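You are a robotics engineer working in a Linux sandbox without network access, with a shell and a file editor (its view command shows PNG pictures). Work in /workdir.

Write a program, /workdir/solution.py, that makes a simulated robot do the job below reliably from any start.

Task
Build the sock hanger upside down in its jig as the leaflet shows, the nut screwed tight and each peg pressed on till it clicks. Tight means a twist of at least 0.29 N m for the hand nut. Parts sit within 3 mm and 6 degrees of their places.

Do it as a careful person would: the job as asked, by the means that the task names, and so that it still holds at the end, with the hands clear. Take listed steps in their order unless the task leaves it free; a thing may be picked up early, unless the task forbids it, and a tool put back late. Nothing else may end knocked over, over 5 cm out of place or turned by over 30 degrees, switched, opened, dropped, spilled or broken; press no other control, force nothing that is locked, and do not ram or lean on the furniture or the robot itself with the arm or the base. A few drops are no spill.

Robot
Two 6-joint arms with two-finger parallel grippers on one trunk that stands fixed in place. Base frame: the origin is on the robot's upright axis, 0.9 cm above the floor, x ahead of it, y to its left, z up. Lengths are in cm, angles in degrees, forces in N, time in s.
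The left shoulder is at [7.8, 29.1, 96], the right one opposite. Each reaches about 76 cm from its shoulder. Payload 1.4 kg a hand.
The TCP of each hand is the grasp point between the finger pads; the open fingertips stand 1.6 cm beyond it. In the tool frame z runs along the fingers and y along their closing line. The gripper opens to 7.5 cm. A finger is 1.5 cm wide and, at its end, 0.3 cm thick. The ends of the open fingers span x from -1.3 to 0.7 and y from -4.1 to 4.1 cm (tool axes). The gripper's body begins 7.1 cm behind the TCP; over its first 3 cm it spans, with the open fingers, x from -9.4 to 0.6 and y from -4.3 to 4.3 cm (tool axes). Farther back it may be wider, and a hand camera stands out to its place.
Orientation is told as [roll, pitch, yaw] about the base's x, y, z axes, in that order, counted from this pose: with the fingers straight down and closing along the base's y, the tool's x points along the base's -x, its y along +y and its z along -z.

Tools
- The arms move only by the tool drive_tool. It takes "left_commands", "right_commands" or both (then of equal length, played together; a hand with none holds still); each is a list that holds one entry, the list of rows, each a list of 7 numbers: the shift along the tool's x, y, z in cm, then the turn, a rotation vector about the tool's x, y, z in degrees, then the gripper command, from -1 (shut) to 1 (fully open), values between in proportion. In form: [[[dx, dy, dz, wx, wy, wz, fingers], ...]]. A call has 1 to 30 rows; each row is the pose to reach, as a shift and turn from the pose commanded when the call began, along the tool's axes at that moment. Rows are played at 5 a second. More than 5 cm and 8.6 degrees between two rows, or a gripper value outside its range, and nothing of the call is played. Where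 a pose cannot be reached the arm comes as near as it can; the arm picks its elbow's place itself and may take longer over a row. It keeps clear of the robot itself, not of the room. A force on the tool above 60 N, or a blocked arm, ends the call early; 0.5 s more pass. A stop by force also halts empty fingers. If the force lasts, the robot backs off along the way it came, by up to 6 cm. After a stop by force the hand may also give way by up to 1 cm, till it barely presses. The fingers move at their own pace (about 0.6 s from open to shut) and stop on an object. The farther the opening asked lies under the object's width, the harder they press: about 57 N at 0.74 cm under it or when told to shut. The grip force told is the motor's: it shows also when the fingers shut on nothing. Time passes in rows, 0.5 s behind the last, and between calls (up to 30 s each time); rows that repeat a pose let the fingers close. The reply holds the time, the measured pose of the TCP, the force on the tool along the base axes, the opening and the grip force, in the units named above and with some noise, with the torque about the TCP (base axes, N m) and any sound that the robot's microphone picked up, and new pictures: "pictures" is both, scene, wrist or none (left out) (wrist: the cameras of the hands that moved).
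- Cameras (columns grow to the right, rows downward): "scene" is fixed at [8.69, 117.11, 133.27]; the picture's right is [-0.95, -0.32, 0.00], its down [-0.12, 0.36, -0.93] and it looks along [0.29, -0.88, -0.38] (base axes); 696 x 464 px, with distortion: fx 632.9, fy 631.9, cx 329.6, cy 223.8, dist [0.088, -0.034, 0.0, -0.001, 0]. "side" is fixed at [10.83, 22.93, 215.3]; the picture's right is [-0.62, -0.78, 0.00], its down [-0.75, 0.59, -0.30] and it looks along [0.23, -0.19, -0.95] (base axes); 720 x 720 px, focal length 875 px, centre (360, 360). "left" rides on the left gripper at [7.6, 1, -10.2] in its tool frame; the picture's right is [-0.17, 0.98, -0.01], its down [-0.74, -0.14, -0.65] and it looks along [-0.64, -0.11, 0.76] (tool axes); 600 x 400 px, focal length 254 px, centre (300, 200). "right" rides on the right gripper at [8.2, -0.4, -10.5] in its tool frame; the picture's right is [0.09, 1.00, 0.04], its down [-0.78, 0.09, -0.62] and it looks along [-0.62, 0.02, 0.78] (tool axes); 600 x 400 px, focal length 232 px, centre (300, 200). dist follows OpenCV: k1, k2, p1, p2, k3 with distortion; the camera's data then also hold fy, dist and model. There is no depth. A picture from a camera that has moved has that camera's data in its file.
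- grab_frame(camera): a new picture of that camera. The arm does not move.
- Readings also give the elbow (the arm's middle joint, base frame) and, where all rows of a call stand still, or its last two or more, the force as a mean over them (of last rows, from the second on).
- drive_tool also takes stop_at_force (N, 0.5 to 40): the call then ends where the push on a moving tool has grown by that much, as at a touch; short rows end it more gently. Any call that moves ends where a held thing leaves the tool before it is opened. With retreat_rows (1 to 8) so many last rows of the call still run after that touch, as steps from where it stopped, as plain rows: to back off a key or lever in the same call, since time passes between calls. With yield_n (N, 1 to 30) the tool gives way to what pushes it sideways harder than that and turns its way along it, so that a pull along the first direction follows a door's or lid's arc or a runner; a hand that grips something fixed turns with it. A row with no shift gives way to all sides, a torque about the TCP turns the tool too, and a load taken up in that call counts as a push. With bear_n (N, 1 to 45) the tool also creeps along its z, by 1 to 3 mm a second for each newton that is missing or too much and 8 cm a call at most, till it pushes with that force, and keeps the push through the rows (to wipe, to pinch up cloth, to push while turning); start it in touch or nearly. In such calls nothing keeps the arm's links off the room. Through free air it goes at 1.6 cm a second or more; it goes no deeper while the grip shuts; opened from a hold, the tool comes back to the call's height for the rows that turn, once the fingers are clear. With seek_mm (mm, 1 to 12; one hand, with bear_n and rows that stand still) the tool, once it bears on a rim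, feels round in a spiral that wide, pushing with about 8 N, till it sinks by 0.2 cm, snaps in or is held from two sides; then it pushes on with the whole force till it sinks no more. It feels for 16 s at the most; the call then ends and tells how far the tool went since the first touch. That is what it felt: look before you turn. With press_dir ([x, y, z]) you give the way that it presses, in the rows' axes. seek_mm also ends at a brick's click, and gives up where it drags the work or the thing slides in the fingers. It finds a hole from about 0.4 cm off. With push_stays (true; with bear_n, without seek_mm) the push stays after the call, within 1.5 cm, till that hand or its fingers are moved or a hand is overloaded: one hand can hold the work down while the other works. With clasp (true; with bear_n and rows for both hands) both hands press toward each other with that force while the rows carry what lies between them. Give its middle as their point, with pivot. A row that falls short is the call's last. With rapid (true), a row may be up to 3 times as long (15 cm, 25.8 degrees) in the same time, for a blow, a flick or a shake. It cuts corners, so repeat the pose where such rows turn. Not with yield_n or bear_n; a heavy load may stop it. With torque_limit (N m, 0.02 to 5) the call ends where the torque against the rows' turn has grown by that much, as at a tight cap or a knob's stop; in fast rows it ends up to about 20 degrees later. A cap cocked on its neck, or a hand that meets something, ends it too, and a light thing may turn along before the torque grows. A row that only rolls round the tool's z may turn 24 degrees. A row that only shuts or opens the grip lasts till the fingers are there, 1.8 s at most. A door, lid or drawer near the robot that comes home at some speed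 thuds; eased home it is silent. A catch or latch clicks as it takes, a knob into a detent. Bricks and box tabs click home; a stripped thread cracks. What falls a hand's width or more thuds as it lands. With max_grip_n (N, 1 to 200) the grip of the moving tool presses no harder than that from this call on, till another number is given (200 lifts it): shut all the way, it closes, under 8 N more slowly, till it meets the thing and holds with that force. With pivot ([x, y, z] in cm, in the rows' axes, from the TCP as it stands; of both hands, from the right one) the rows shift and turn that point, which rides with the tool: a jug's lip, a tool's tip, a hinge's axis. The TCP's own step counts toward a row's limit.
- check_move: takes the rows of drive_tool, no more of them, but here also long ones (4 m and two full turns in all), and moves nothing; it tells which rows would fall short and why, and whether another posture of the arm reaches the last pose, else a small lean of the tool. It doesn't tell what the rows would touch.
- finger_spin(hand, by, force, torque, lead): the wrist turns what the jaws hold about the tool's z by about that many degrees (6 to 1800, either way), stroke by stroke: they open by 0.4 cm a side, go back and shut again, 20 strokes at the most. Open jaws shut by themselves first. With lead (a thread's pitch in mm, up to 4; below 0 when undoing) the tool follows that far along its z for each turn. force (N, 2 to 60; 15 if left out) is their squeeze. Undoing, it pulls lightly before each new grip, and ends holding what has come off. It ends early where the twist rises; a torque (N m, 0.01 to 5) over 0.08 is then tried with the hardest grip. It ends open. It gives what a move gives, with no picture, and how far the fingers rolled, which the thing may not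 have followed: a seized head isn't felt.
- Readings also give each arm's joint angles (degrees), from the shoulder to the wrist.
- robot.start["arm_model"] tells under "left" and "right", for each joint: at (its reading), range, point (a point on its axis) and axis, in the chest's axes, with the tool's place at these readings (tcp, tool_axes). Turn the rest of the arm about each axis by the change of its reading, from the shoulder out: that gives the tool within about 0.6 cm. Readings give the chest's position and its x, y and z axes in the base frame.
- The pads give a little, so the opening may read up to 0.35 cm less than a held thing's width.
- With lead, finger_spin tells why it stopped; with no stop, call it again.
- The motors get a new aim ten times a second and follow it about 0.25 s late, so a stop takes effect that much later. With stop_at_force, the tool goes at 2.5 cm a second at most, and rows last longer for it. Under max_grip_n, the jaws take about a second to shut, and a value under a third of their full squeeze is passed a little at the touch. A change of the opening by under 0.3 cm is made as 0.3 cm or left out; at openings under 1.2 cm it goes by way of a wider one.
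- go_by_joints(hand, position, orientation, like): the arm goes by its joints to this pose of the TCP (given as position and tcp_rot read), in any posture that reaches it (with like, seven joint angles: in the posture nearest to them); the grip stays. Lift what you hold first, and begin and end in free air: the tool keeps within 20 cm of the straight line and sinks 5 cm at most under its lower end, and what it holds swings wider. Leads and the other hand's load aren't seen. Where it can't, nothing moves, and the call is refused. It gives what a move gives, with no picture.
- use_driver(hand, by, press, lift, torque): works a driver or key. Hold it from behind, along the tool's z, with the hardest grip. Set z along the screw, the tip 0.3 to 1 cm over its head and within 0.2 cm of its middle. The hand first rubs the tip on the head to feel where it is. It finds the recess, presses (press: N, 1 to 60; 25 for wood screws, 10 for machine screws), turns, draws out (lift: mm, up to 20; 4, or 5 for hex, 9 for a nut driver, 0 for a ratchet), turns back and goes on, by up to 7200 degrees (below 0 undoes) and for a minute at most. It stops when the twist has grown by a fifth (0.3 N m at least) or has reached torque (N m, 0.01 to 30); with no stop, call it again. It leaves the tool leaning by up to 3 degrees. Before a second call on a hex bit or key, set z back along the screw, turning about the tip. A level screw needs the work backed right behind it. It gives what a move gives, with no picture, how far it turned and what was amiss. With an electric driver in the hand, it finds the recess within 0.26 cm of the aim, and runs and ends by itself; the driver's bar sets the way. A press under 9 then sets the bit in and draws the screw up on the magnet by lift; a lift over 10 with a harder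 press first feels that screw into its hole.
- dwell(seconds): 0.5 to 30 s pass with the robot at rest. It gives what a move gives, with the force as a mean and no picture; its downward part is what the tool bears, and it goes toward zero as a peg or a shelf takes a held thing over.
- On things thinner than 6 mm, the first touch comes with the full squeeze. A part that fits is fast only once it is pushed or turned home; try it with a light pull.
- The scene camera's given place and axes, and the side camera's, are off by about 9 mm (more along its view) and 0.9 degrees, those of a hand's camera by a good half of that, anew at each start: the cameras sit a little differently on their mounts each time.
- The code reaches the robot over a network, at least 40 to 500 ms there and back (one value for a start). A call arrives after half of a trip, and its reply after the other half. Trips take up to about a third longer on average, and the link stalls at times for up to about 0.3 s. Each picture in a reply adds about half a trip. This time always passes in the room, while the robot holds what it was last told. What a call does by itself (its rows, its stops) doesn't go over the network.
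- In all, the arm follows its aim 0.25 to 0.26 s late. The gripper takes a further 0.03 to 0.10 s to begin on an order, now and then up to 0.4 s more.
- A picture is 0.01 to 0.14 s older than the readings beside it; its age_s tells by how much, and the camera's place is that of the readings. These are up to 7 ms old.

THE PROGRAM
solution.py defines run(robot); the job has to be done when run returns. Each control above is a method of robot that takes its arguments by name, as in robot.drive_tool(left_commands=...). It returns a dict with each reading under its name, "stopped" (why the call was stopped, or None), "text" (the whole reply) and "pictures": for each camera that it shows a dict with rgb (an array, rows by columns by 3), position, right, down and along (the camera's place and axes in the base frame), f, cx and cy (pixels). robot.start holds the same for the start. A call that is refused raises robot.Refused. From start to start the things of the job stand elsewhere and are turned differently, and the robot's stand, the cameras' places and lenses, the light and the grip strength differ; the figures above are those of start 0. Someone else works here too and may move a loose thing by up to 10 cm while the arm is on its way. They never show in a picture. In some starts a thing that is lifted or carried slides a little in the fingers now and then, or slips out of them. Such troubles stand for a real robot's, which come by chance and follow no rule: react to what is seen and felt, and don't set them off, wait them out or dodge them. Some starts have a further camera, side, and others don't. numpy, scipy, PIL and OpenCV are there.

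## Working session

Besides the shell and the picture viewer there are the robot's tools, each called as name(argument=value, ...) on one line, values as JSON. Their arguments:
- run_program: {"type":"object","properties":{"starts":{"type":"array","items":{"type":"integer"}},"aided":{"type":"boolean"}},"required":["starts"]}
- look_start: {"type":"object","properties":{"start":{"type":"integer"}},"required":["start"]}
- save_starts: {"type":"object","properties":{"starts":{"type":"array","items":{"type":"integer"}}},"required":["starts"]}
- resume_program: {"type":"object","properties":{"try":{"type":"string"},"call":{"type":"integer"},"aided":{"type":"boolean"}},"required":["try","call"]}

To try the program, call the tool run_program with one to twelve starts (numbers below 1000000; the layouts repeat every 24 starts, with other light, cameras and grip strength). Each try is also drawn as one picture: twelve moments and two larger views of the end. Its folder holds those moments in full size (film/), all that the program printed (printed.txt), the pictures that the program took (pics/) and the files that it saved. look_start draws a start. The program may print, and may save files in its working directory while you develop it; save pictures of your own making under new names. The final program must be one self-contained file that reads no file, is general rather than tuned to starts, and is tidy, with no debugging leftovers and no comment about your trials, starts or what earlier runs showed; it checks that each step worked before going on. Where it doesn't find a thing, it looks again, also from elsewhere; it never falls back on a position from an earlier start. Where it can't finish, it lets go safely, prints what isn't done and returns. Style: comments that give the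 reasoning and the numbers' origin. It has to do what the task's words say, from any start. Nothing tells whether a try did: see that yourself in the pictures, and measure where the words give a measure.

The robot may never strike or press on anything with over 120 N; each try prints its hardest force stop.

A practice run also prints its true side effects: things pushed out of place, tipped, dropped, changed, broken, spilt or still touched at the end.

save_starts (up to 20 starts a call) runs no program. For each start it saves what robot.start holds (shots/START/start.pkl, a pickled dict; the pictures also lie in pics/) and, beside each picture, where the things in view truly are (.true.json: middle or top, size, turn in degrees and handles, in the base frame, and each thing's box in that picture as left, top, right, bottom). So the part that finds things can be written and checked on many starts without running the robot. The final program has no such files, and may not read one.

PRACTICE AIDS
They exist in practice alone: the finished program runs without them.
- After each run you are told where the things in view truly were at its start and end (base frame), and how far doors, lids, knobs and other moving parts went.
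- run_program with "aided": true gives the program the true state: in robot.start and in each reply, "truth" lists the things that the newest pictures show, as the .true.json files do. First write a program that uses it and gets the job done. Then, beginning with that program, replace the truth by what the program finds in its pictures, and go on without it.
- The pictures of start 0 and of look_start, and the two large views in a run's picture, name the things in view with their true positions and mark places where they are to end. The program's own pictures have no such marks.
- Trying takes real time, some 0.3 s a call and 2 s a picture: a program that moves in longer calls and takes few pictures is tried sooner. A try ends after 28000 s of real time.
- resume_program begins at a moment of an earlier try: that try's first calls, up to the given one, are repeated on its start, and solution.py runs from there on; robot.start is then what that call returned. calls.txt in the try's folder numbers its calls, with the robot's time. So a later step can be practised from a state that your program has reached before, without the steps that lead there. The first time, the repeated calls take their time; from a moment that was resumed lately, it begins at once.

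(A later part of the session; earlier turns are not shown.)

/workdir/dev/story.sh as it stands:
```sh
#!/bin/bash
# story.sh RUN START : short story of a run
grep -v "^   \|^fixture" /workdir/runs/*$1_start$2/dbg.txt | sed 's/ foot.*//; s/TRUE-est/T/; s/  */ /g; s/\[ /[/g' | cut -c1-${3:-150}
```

```bash
cd /workdir && dev/story.sh 024 2 140 | head -120
```

```text
STOCK 0.962 [('teal', 2, 0.22), ('yellow', 2, 0.3), ('teal', 1.7, 0.11), ('blue', 2.0, 0.3), ('dark', 1.2, 0.0), ('yellow', 2, 0.3), ('yello
SAVED stock clock 77.6
CLEAR? yellow [44.63 -5.59 75.96] 8.2 13.9
CLEAR? blue [53.47 -12.7 75.09] 12.0 11.0
PICK peg blue right (2.85, -0.47, 0, 24) (0, 0) [53.47 -12.7 75.09] cost 11.0 relay
 lifted gap 1.0 T [-0.14 0.6 -0.04] tilt 91/92 yaw 4.0/-170
 laid True T [0.08 0.62 0.1 ] tilt 93/93 yaw -89.0/52
CLEAR? yellow [44.65 -5.63 75.86] 15.0 14.1
PICK arm teal left (0.6, 0.22, 0, 24) (0, 0) [23.58 18.76 74.3 ] cost 3.1 seat
 lifted gap 1.4 T [-0.16 0.12 0.01] tilt 0/1 yaw -70.0/-70
 hover [0.01 0.02 1.8 ] T [0.16 0.39 0. ] tilt 0/0 yaw -39.0/-40
 land [0. -0.07 1.24] want [0. 0. 1.01] T [0.11 0.43 0.06] tilt 1/1 yaw -39.0/-39
 land [-0.04 0.13 0.9 ] want [-0.07 0.1 1.24] T [0.01 0.39 0.06] tilt 2/2 yaw -38.0/-39
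 lower [-0.03 0.11 0.88] T [0.07 0.37 0.09] tilt 2/2 yaw -38.0/-39
 CONFIRM 0.59/0.94 0.45/0.83 shift 0.80 T [0.05 0.47 0.56] tilt 15/0 yaw -37.0/-40
 CONFIRM 0.77/0.90 0.50/0.68 shift 1.05 T [0.03 0.48 0.58] tilt 15/0 yaw -37.0/-40
SETBACK the arm did not stay on its seat
PICK arm teal left (-2.4, 0.22, 0, 24) (0, 0) [47.19 -2.24 82.46] cost 10.6 seat
 lifted gap 1.4 T [0.17 0.27 -0.13] tilt 15/15 yaw -37.0/-37
 hover [0.03 0.17 1.44] T [0.08 0.3 -0.07] tilt 0/0 yaw -39.0/-39
 land [0.04 -0.1 1.22] want [0. 0. 1.01] T [0.09 0.29 0.02] tilt 1/1 yaw -39.0/-40
 land [-0.1 0.18 0.89] want [-0.1 0.12 1.22] T [-0. 0.28 0.06] tilt 1/1 yaw -39.0/-39
 lower [-0.02 0.1 0.83] T [-0. 0.36 0.09] tilt 1/1 yaw -38.0/-39
 CONFIRM 0.35/0.96 0.28/0.80 shift 0.65 T [-0.04 0.37 0.52] tilt 15/0 yaw -38.0/-40
 CONFIRM 0.90/0.99 0.65/0.81 shift 0.59 T [-0. 0.4 0.54] tilt 15/0 yaw -38.0/-40
SETBACK the arm did not stay on its seat
PICK arm teal left (-2.4, 0.22, 0, 34) (0, 0) [47.43 -2.56 81.93] cost 10.6 seat
SETBACK the left arm stopped: stopped in row 4 (left hand): the held thing left the tool; the commanded pose is now the measured one
PICK arm teal left (-2.4, 0.22, 0, 44) (0, 0) [56.37 8.07 74.21] cost 2.7 seat
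 lifted gap 1.38 T [-0.04 0.48 0.14] tilt 1/1 yaw -97.0/-98
 hover [-0.12 0.15 1.38] T [0.01 0.36 -0.05] tilt 1/1 yaw -39.0/-40
 land [0.21 -0.13 1.14] want [0. 0. 1.01] T [0.15 0.36 0.11] tilt 0/0 yaw -38.0/-39
 land [-0.21 0.17 0.38] want [-0.1 0.11 1.14] T [0.09 0.32 0.09] tilt 1/1 yaw -39.0/-39
 lower [-0.18 0.15 0.37] T [0.29 0.26 0.21] tilt 0/3 yaw -38.0/-39
 CONFIRM 0.93/0.94 0.74/0.80 shift 0.14 T [0.21 0.46 0.18] tilt 0/0 yaw -38.0/-40
SAVED teal1.0 clock 346.1
PICK arm teal left (-2.4, 0.22, 180, 0) (0, 0) [42.89 24.54 74.03] cost 1.2 seat
 lifted gap 1.4 T [-0.07 0.36 0.17] tilt 2/4 yaw -167.0/-168
 hover [-0.03 -0.2 1.5 ] T [-0.13 0.4 0.16] tilt 2/1 yaw 51.0/50
 land [-0.11 0.03 0.66] want [0. 0. 1.01] T [-0.15 0.51 0.21] tilt 0/1 yaw 51.0/50
 lower [0.04 -0.03 -0.01] T [-0.17 0.55 0.16] tilt 0/1 yaw 51.0/50
 CONFIRM 0.96/0.92 0.73/0.75 shift 0.04 T [-0.07 0.56 0.19] tilt 0/0 yaw 51.0/50
SAVED teal2.0 clock 447.2
PICK arm teal left (-2.4, 0.22, 180, 12) (0, 0) [37.07 18.9 74.27] cost 1.6 seat
 lifted gap 1.4 T [-0.14 0.31 0.18] tilt 0/5 yaw -163.0/-163
 hover [-0.01 0.08 1.41] T [0.02 0.3 0.27] tilt 1/1 yaw -129.0/-130
 land [-0.03 0.11 0.63] want [0. 0. 1.01] T [-0.06 0.36 0.26] tilt 2/1 yaw -129.0/-130
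 lower [0.05 0.08 0.02] T [-0.05 0.4 0.28] tilt 1/1 yaw -129.0/-130
 CONFIRM 0.99/0.95 0.81/0.78 shift 0.08 T [0.03 0.42 0.18] tilt 0/0 yaw -129.0/-130
SAVED teal3.0 clock 485.0
PICK arm teal right (3.6, 0.22, 180, 24) (0, 0) [43.93 -7.69 74.89] cost 22.0 relay
SETBACK the arm sits oddly in the fingers
 laid True T [-0.51 0.73 0.16] tilt 90/6 yaw -149.0/-151
PICK arm teal right (-2.4, 0.22, 180, 34) (0, 0) [56.94 -11.22 74.06] cost 1.2 seat
 lifted gap 1.02 T [-0.81 0.44 -0.05] tilt 84/7 yaw -150.0/-152
 hover [0.23 0.14 1.82] T [-0.45 1.14 0.01] tilt 91/1 yaw 141.0/140
 land [0.01 0.05 1.19] want [0. 0. 1.01] T [-0.49 1.09 0.07] tilt 92/1 yaw 142.0/141
 land [-0.28 0.29 1.18] want [-0.18 0.12 1.19] T [-0.54 1.13 0.03] tilt 91/1 yaw 141.0/140
 land [-0.16 0.13 1.17] want [-0.17 0.11 1.18] T [-0.48 1.07 0.02] tilt 92/1 yaw 142.0/141
 land [-0.05 0.01 1.16] want [-0.09 0.06 1.18] T [-0.55 1.12 0.04] tilt 92/1 yaw 143.0/142
 land [-0.38 0.13 1.17] want [-0.26 0.15 1.17] T [-0.5 1.07 0.01] tilt 94/3 yaw 145.0/144
 land [-0.22 0.16 1.17] want [-0.27 0.15 1.17] T [-0.54 1.05 -0.02] tilt 94/4 yaw 147.0/146
 hover [-0.04 -0.26 1.73] T [-0.49 1.14 0.09] tilt 91/0 yaw 141.0/140
SETBACK the arm sits oddly in the fingers
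 laid True T [-0.94 0.35 -0.09] tilt 90/1 yaw -149.0/-149
PICK arm teal right (-2.4, 0.22, 180, 24) (0, 0) [56.45 -16.03 74.31] cost 1.4 seat
SETBACK the fingers do not get around the arm
PICK arm teal right (-2.4, 0.22, 180, 44) (0, 0) [57.06 -15.36 73.54] cost 1.9 seat
SETBACK the arm sits oddly in the fingers
```

```bash
cd /workdir && grep -v "^      " runs/024_start1/dbg.txt | awk '/^TIGHTEN/{c++} c==1||c==6' | sed 's/  */ /g' | cut -c1-200 | head -60
```

```text
TIGHTEN right (0, 0.4, 0, 12) 138 -86
 . t411.0 r travel<tighten [54.2 -8.43 94.26] lag [ 0.3 0.7 0.2 1. 1. -2.7] F [-14.8, -6.0, -5.1] gap 4.73 
 . t412.3 r travel<tighten [53.82 -7.73 91.59] lag [ 0.2 1.7 -1.4 1.4 0.6 -1.1] F [-12.8, -4.8, -4.1] gap 4.73 
 stroke True False [-0.02 0.03 1.01] TRUE-est [ 0.3 -0.09 -0.04] tilt 0/0 yaw -121.0/-26 foot [85.5, 88.2]
 . t414.0 r move<settle [51.65 -8.82 89.03] lag [ 0.3 -0.7 1.7 1.9 0.3 -0.5] F [15.2, 6.5, 5.4] gap 4.7 
 . t415.2 r move<settle [51.55 -8.86 88.87] lag [0.1 2.7 1.4 4.1 1.1 1.1] F [7.5, 2.8, 9.0] gap 4.7 
 . t416.4 r move<settle [51.58 -8.86 88.88] lag [0.1 2.5 1.7 3.9 1.1 1.1] F [0.6, -0.5, 5.5] gap 4.7 
 . t417.3 r move<settle [51.59 -8.88 88.88] lag [0.1 2.5 1.8 3.9 1.1 1.2] F [-7.6, -4.8, 3.3] gap 4.7 
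 at grasp err [1.39 0.6 1.23] TRUE-est [ 0.3 -0.09 -0.14] tilt 0/0 yaw -121.0/-26 foot [85.5, 88.2]
SETBACK the fingers do not get around the nut
 . t418.3 r relax<recover<persist [51.75 -8.84 89. ] lag [-0. -0.1 0.1 0.2 0. -0. ] F [-9.3, -4.9, -2.7] gap 4.73 
 . t419.4 r grip<recover<persist [51.86 -8.78 89.03] lag [-0. -0.1 0.1 0.4 0. -0.1] F [-0.4, 0.2, 0.9] gap 6.03 
 . t420.8 r move<recover [54.1 -7.69 93.04] lag [ 0. 1.9 -1.4 1.6 -0.1 -0. ] F [-11.7, -4.8, -2.0] gap 6.03 
 . t424.4 r travel<inspect [49.4 -9.24 94.12] lag [ 0.5 -2.3 1.2 -1.6 -1.1 2.6] F [12.4, 4.4, 2.9] gap 7.5 
 . t425.4 r travel<inspect [49.23 -8.75 94.27] lag [ 0.4 -2.5 1.5 -1.7 -0.8 1.3] F [16.9, 6.4, 3.3] gap 7.5 
 CONFIRM 0.89/0.89 0.60/0.61 shift 0.03 TRUE-est [ 0.31 -0.09 -0.03] tilt 0/0 yaw -123.0/-26 foot [85.5, 88.2]
TIGHTEN right (0, 0.4, 0, 12) 131 -86
 . t513.7 r travel<tighten [52.98 -8.38 91.06] lag [ 0.4 1.1 -0.5 1.1 0.9 -1.3] F [4.3, 2.0, 2.8] gap 4.68 
 stroke True False [-0.04 -0. 1.03] TRUE-est [ 0.35 -0.09 -0.13] tilt 0/0 yaw -126.0/-26 foot [85.5, 88.2]
 . t515.2 r move<settle [49.8 -9.88 86.95] lag [ 0.4 -2.2 0.6 -1.3 -0.6 -0.8] F [16.7, 5.3, 1.4] gap 4.68 
 . t516.2 r move<settle [50.67 -9.41 88.15] lag [ 0.4 -2. 0.3 -1.2 0.9 1. ] F [-3.5, -2.9, -3.8] gap 4.68 
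 . t517.2 r move<settle [50.16 -9.67 87.56] lag [ 0.3 -1.9 1.3 -0.5 0.5 0.8] F [14.0, 5.7, 1.2] gap 4.68 
 at grasp err [ 0.04 -0.06 -0.09] TRUE-est [ 0.35 -0.09 -0.13] tilt 0/0 yaw -126.0/-26 foot [85.5, 88.2]
 . t518.4 r grip<shut<close_on [50.12 -9.65 87.45] lag [ 0.3 -1.8 0.8 -0.1 0.4 0.8] F [11.2, 4.6, 0.4] gap 2.74 
 . t523.1 r turn_till<tighten [49.5 -9.61 87.37] lag [-0.4 -1.1 1.1 -1.2 -1.2 2.6] F [11.6, 5.9, 2.4] gap 2.74 
 . t528.1 r turn_till<tighten [49.7 -8.77 87.33] lag [-0.2 1.2 -0.7 1.4 1.1 2.6] F [-16.5, -7.8, 0.4] gap 2.74 
 . t529.1 r turn_till<tighten [49.77 -8.84 87.32] lag [-0.1 1.2 -0.6 1.2 0.9 1.5] F [-17.1, -7.7, 0.5] gap 2.74 
 . t529.8 r relax<tighten<fill [49.89 -8.8 87.36] lag [-0.1 -0.2 0.5 0. 0.3 -0.3] F [1.1, 0.5, 0.0] gap 2.74 
 . t531.0 r grip<tighten<fill [49.89 -8.81 87.36] lag [-0.1 -0.2 0.4 0.1 0.2 -0.3] F [0.2, 0.6, -0.2] gap 4.75 
 . t535.0 r tighten<fill [49.37 -9.61 87.46] lag [ 0.4 -2.4 1.3 -1.5 1.3 -2.5] F [15.3, 5.6, 1.0] gap 4.75 
 . t539.1 r tighten<fill [50.29 -9.86 87.89] lag [ 0.3 1.3 -0.4 1.2 -0.8 -2.2] F [-11.3, -4.3, -1.9] gap 4.75 
 . t540.1 r tighten<fill [50.17 -9.8 87.86] lag [ 0.3 1.2 -0.2 0.7 -0.9 -1.6] F [-16.3, -8.6, -4.0] gap 4.75 
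 stroke True False [-0.02 0.01 1. ] TRUE-est [ 0.29 -0.03 -0.1 ] tilt 0/0 yaw 18.0/-27 foot [85.4, 88.1]
 . t541.3 r move<settle [50.24 -9.66 87.82] lag [ 0.5 -2.1 2.2 -1.9 -0.9 -0.9] F [13.2, 5.4, 2.5] gap 4.75 
 at grasp err [ 0.07 -0.09 0.21] TRUE-est [ 0.29 -0.03 -0.1 ] tilt 0/0 yaw 18.0/-27 foot [85.4, 88.1]
 . t542.5 r grip<shut<close_on [50.26 -9.65 87.81] lag [ 0.4 -2. 2. -1.8 -0.9 -0.8] F [6.8, 1.9, 0.3] gap 2.73 
 . t547.6 r turn_till<tighten [49.57 -9.53 87.74] lag [-0.5 -2.1 2.1 -2.2 -0.8 1.5] F [13.2, 5.6, 3.2] gap 2.73 
 . t551.8 r turn_till<tighten [49.69 -8.72 87.64] lag [-0.2 1.3 -0.2 0.8 1. 2.4] F [-16.6, -7.9, 0.5] gap 2.73 
 . t553.0 r turn_till<tighten [49.84 -8.75 87.66] lag [-0.1 1.2 0.3 0.6 0.9 1.6] F [-15.7, -6.4, -0.3] gap 2.73 
 . t553.8 r relax<tighten<fill [49.87 -8.76 87.67] lag [-0.1 -0.1 0.1 0.1 0.2 -0.3] F [-7.7, -2.8, 0.3] gap 2.73 
 . t554.9 r grip<tighten<fill [49.89 -8.76 87.68] lag [-0.1 -0.1 0.2 0. 0.2 -0.3] F [-6.0, -0.9, -1.8] gap 4.73 
 . t559.0 r tighten<fill [49.45 -9.53 87.45] lag [ 0.4 -2.6 1.7 -1.9 1.1 -1.7] F [14.7, 6.3, 0.9] gap 4.73 
 . t563.2 r tighten<fill [50.32 -9.9 87.85] lag [ 0.3 1.1 -0.1 0.8 -0.7 -2.2] F [-14.6, -5.7, -3.5] gap 4.73 
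 . t564.1 r tighten<fill [50.21 -9.83 87.83] lag [ 0.3 1.4 -0.6 0.8 -0.9 -1.2] F [-16.2, -6.4, -3.2] gap 4.73 
 stroke True False [-0.03 0.01 0.9 ] TRUE-est [ 0.27 -0.06 -0.11] tilt 0/0 yaw 162.0/-27 foot [85.3, 88.1]
 . t565.2 r move<settle [50.17 -9.76 87.5 ] lag [ 0.5 -1.8 1.2 -1.5 -0.7 -0.5] F [13.2, 4.8, 2.0] gap 4.73 
 . t566.2 r move<settle [50.43 -9.52 87.79] lag [ 0.4 -0.9 -0.3 -1.3 0.8 1. ] F [-7.8, -4.4, -3.7] gap 4.73 
 . t567.1 r move<settle [49.96 -9.73 87.22] lag [ 0.3 -0.5 0.6 -0.7 0.5 0.5] F [8.2, 3.0, 2.0] gap 4.73 
 . t568.1 r move<settle [50.62 -9.4 88.02] lag [ 0.3 -0.4 0.4 -0.6 0.2 0.2] F [-1.4, -1.8, -0.6] gap 4.73 
 at grasp err [0.42 0.14 0.49] TRUE-est [ 0.27 -0.06 -0.11] tilt 0/0 yaw 162.0/-27 foot [85.3, 88.1]
SETBACK the fingers do not get around the nut
 . t568.9 r relax<recover<persist [50.58 -9.46 87.99] lag [-0.1 0. -0.2 0.2 0.2 -0.1] F [-1.5, -0.6, -0.2] gap 4.73 
 . t570.0 r grip<recover<persist [50.59 -9.45 88. ] lag [-0. -0.1 -0. -0. 0.1 -0. ] F [-7.1, -1.9, -2.4] gap 6.03 
 . t571.4 r move<recover [53.43 -8.06 91.55] lag [-0. 1.6 -1.1 1.1 0. -0.1] F [-13.5, -6.5, -4.1] gap 6.03 
 . t575.3 r travel<travel [ 38.1 -44.76 103.01] lag [-0.3 -1.8 1.6 -1.7 -0.7 1.8] F [8.7, -4.0, 6.7] gap 6.03 
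 . t578.2 r travel<travel [ 15.75 -47.49 102.74] lag [-0.5 -1. 1.6 -1.6 -1. 1.4] F [4.1, -4.7, 4.3] gap 6.03 
 . t579.0 r rest<travel<inspect [ 15.82 -47.45 102.76] lag [-0.2 -0. 0.1 -0.1 -0. -0.6] F [-1.1, 1.3, -2.8] gap 6.03 
 . t583.0 l travel<inspect [ 50.85 18.46 100.33] lag [-0.2 1.4 -1.5 -1. -0.9 1.3] F [-11.8, 1.2, -6.0] gap 7.48 
 . t584.8 l travel<inspect [47.96 -3.28 96.72] lag [ 0.3 1.7 -1.1 -0.8 -1.1 1.4] F [-14.9, 8.8, -5.8] gap 7.48 
 CONFIRM 1.00/1.00 0.75/0.77 shift 0.09 TRUE-est [ 0.27 -0.07 -0.11] tilt 0/0 yaw 162.0/-27 foot [85.3, 88.1]
```

```bash
cd /workdir && awk '/^PICK arm/{c++} c==1' runs/024_start2/dbg.txt | grep -v "review\|prove\|pulse want" | sed 's/  */ /g' | awk '!/^ v/ || /arm|hub/' | cut -c1-200 | sed -n 14,80p
```

```text
 . t127.9 l move<settle [23.13 18.89 76.09] lag [ 0.4 0.3 0.1 1.1 -1. 0.9] F [-1.0, -2.1, 2.4] gap 2.73 
 . t129.1 l move<settle [23.5 18.67 76.26] lag [ 0.3 0.8 -1.1 0.8 -0.5 0.9] F [-4.7, 1.8, 2.5] gap 2.73 
 at grasp err [-0.05 -0.03 0.01] TRUE-est [-0.1 0.24 0.05] tilt 0/2 yaw -70.0/-70 foot [74.4, 76.5]
 . t130.4 l grip<shut<pick [23.59 18.62 76.28] lag [ 0.4 0.8 -0.9 0.8 -0.5 0.8] F [-5.1, 1.3, 1.3] gap 1.4 
 . t131.9 l move<pick [23.96 18.53 79.87] lag [ 0.2 -1.3 -0.6 1.1 -0.2 0.3] F [-1.2, -1.6, -6.2] gap 1.4 
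 v207 arm teal sup 0.95 out 297 shown 0.69 sur 1.3 [-0.01 0.16 0.07 1.53 -0.71 -0.11 0. ]
 lifted gap 1.4 TRUE-est [-0.16 0.12 0.01] tilt 0/1 yaw -70.0/-70 foot [78.0, 80.0]
 . t133.0 r rest<travel<thread [ 16.22 -47.24 102.65] lag [-0. -0. -0. 0. -0. 0.1] F [0.3, -0.2, -0.2] gap 2.3 
 . t137.8 l travel<thread [47.42 -2.9 86.79] lag [ 0. 1.1 1.7 -2.1 0.6 -0.4] F [0.2, 0.4, 3.6] gap 1.4 
 v208 arm teal sup 0.92 out 297 shown 0.69 sur 0.7 [-0.02 0.02 0.05 -0.22 0.23 0. 0. ]
 v210 arm teal sup 0.95 out 297 shown 0.69 sur 0.5 [-0.01 0.02 0.03 -0.04 0.17 -0.05 0. ]
 v210 hub white sup 1.00 out 185 shown 0.16 sur 0.8 [-0.01 0.02 0.03 -0.11 -0.01 -0.03 -0. ]
 . t139.3 l move<thread [47.56 -2.79 85.22] lag [-0.3 1.2 1.7 -2.1 0.9 -0.8] F [0.6, 0.5, 3.6] gap 1.38 
 v211 arm teal sup 0.95 out 298 shown 0.69 sur 0.4 [0. 0.01 0.01 0.02 0. 0.04 0. ]
 v211 hub white sup 1.00 out 223 shown 0.18 sur 1.3 [-0.08 -0.07 0.06 -0.12 -0.04 -0.04 -0. ]
 hover [0.01 0.02 1.8 ] TRUE-est [0.16 0.39 0. ] tilt 0/0 yaw -39.0/-40 foot [83.3, 85.4]
 line [-0.16 0.16] air 0.79
 . t140.6 l pulse<line_up<thread [47.98 -3.06 85.41] lag [-0.1 -0.4 0.1 0.3 0.1 -0.1] F [5.1, -3.7, 0.7] gap 1.38 
 line [ 0.28 -0.13] air 0.86
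 . t141.7 l pulse<line_up<thread [47.65 -2.84 85.3 ] lag [ 0.1 -0.3 -0.2 -0.4 -0.2 0.1] F [-3.4, 3.5, -0.5] gap 1.38 
 line [-0.1 0.07] air 0.85
 . t142.9 l pulse<line_up<thread [47.75 -2.91 85.34] lag [ 0.1 -0.4 0. -0.2 -0. 0. ] F [2.4, -1.0, -0.3] gap 1.38 
 line [ 0. -0.01] air 0.86
 . t144.2 l land<thread<mount [47.7 -2.78 84.59] lag [-0.1 2.1 0.2 -0.3 0.1 -0. ] F [-8.9, 6.3, 2.1] gap 1.38 
 . t145.2 l land<thread<mount [47.67 -2.81 84.57] lag [ 0. 2.6 0.2 -0.3 -0. 0.1] F [-8.0, 7.1, 4.3] gap 1.38 
 . t147.3 l sink<thread<mount [47.6 -2.82 84.56] lag [ 0.1 2.5 1.5 -1.3 -0.1 0.2] F [0.7, -0.4, 6.4] gap 1.38 
 v212 arm teal sup 0.95 out 296 shown 0.69 sur 0.8 [-0. -0. -0. 0.33 0.42 0.02 -0. ]
 v212 hub white sup 1.00 out 234 shown 0.19 sur 1.3 [-0.14 -0.03 0.03 -0.14 0.15 -0.2 -0. ]
 land [ 0. -0.07 1.24] want [0. 0. 1.01] TRUE-est [0.11 0.43 0.06] tilt 1/1 yaw -39.0/-39 foot [82.7, 84.9]
 line [ 0.1 -0.24] air 0.00
 . t148.7 l lift<line_up<thread [47.69 -2.83 84.74] lag [-0. -2.4 -0. -0.1 -0. -0.1] F [1.2, -1.4, -2.8] gap 1.38 
 line [ 0.15 -0.22] air 0.15
 . t149.8 l pulse<line_up<thread [47.56 -2.54 84.61] lag [-0.1 -0.5 0. -0.3 0.1 -0.1] F [-5.2, 3.7, -0.8] gap 1.38 
 line [0.01 0.06] air 0.11
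 . t151.0 l pulse<line_up<thread [47.55 -2.54 84.61] lag [ 0.1 -0.4 -0.2 -0.1 -0.1 -0. ] F [-1.4, 0.6, -0.7] gap 1.38 
 line [-0. 0.06] air 0.11
 . t152.1 l pulse<line_up<thread [47.54 -2.55 84.61] lag [ 0.1 -0.3 -0.3 0.1 -0.1 -0.1] F [-0.9, -0.8, -1.2] gap 1.38 
 line [-0. 0.05] air 0.10
 . t153.0 l lift<line_up<thread [47.58 -2.56 84.66] lag [ 0.1 -2.5 -0. -0.1 -0.1 -0. ] F [4.6, -3.1, -3.4] gap 1.38 
 line [0.03 0.04] air 0.13
 . t154.3 l land<thread<mount [47.54 -2.56 84.48] lag [ 0.1 1.9 -0.1 -0.1 -0.2 0.1] F [0.4, -1.2, 2.5] gap 1.38 
 . t156.4 l sink<thread<mount [47.47 -2.58 84.18] lag [ 0.1 2.3 1.1 -0.8 -0. 0.1] F [5.6, -5.2, 8.6] gap 1.38 
 v213 arm teal sup 0.93 out 296 shown 0.69 sur 0.4 [-0.01 0. 0. 0.14 0.22 -0.04 0. ]
 v213 hub white sup 1.00 out 255 shown 0.21 sur 1.2 [-0.1 0.05 0.04 -0.12 0.08 -0.08 -0. ]
 land [-0.04 0.13 0.9 ] want [-0.07 0.1 1.24] TRUE-est [0.01 0.39 0.06] tilt 2/2 yaw -38.0/-39 foot [82.2, 84.6]
 . t159.3 l sink<lower<mount [47.55 -2.55 84.1 ] lag [-0.1 2.8 2.2 -1.3 -0.1 0.3] F [6.4, -5.7, 11.9] gap 1.38 
 v214 arm teal sup 0.96 out 295 shown 0.69 sur 0.4 [-0.01 0.01 0. 0.15 0.24 -0.03 0. ]
 v214 hub white sup 1.00 out 256 shown 0.21 sur 0.7 [-0.01 0.02 -0.01 0.05 0.07 0.03 -0. ]
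 lower [-0.03 0.11 0.88] TRUE-est [0.07 0.37 0.09] tilt 2/2 yaw -38.0/-39 foot [82.2, 84.6]
 . t160.4 l relax<let_go<mount [47.57 -2.58 84.24] lag [ 0.1 -0.2 -0.2 -0.1 -0.2 0.1] F [7.5, -5.2, 3.1] gap 1.38 
 . t162.2 l grip<let_go<mount [47.56 -2.58 84.24] lag [ 0.1 -0.3 0. -0.3 -0.2 0.1] F [-0.1, -1.0, 0.7] gap 2.67 
 . t163.7 l move<let_go [47.78 -2.69 88.19] lag [-0.1 -2.2 -0.5 0.9 0. -0. ] F [0.4, -0.2, -4.9] gap 2.67 
 v215 hub white sup 0.92 out 160 shown 0.12 sur 1.3 [-0. 0.03 0.08 -0.02 0.02 0.07 0. ]
 v215 arm teal sup 0.59 out 341 shown 1.00 sur 4.0 [ 0.19 -0.02 0.1 0.71 0.1 2.85 -0. ]
 v215 arm teal sup 0.94 out 353 shown 1.00 sur 5.0 [ 0.1 0.34 0.63 12.87 -7.66 2. 0. ]
 CONFIRM 0.59/0.94 0.45/0.83 shift 0.80 TRUE-est [0.05 0.47 0.56] tilt 15/0 yaw -37.0/-40 foot [81.8, 84.5]
 . t165.4 l travel<inspect [44.13 -3.15 91.98] lag [-0.1 -1.6 1.2 -1.6 1. -0.7] F [8.8, -6.9, 1.0] gap 7.5 
 v216 hub white sup 0.96 out 153 shown 0.18 sur 1.1 [ 0.03 -0.03 0.04 -0.06 -0.06 0.09 -0. ]
 v216 arm teal sup 0.77 out 236 shown 0.92 sur 3.6 [ 0.2 -0.06 0.15 0.28 0.4 1.34 -0. ]
 v216 arm teal sup 0.90 out 269 shown 1.00 sur 4.3 [-0.08 0.34 0.82 10.91 -4.76 1.62 -0. ]
 CONFIRM 0.77/0.90 0.50/0.68 shift 1.05 TRUE-est [0.03 0.48 0.58] tilt 15/0 yaw -37.0/-40 foot [81.8, 84.5]
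SETBACK the arm did not stay on its seat
 . t166.5 l relax<recover<persist [44.31 -3.17 91.94] lag [-0. -0.5 0.1 -0. -0.1 0. ] F [2.4, -1.7, -0.2] gap 7.5 
 . t167.7 l grip<recover<persist [44.31 -3.17 91.93] lag [-0. -0.5 0.1 -0. -0.1 0. ] F [2.4, -1.9, -0.2] gap 7.5 
 . t169.0 l move<recover [44.49 -3.32 94.72] lag [-0. -2. -0.6 1.2 -0. 0. ] F [-0.3, 0.6, -3.8] gap 7.5 
```

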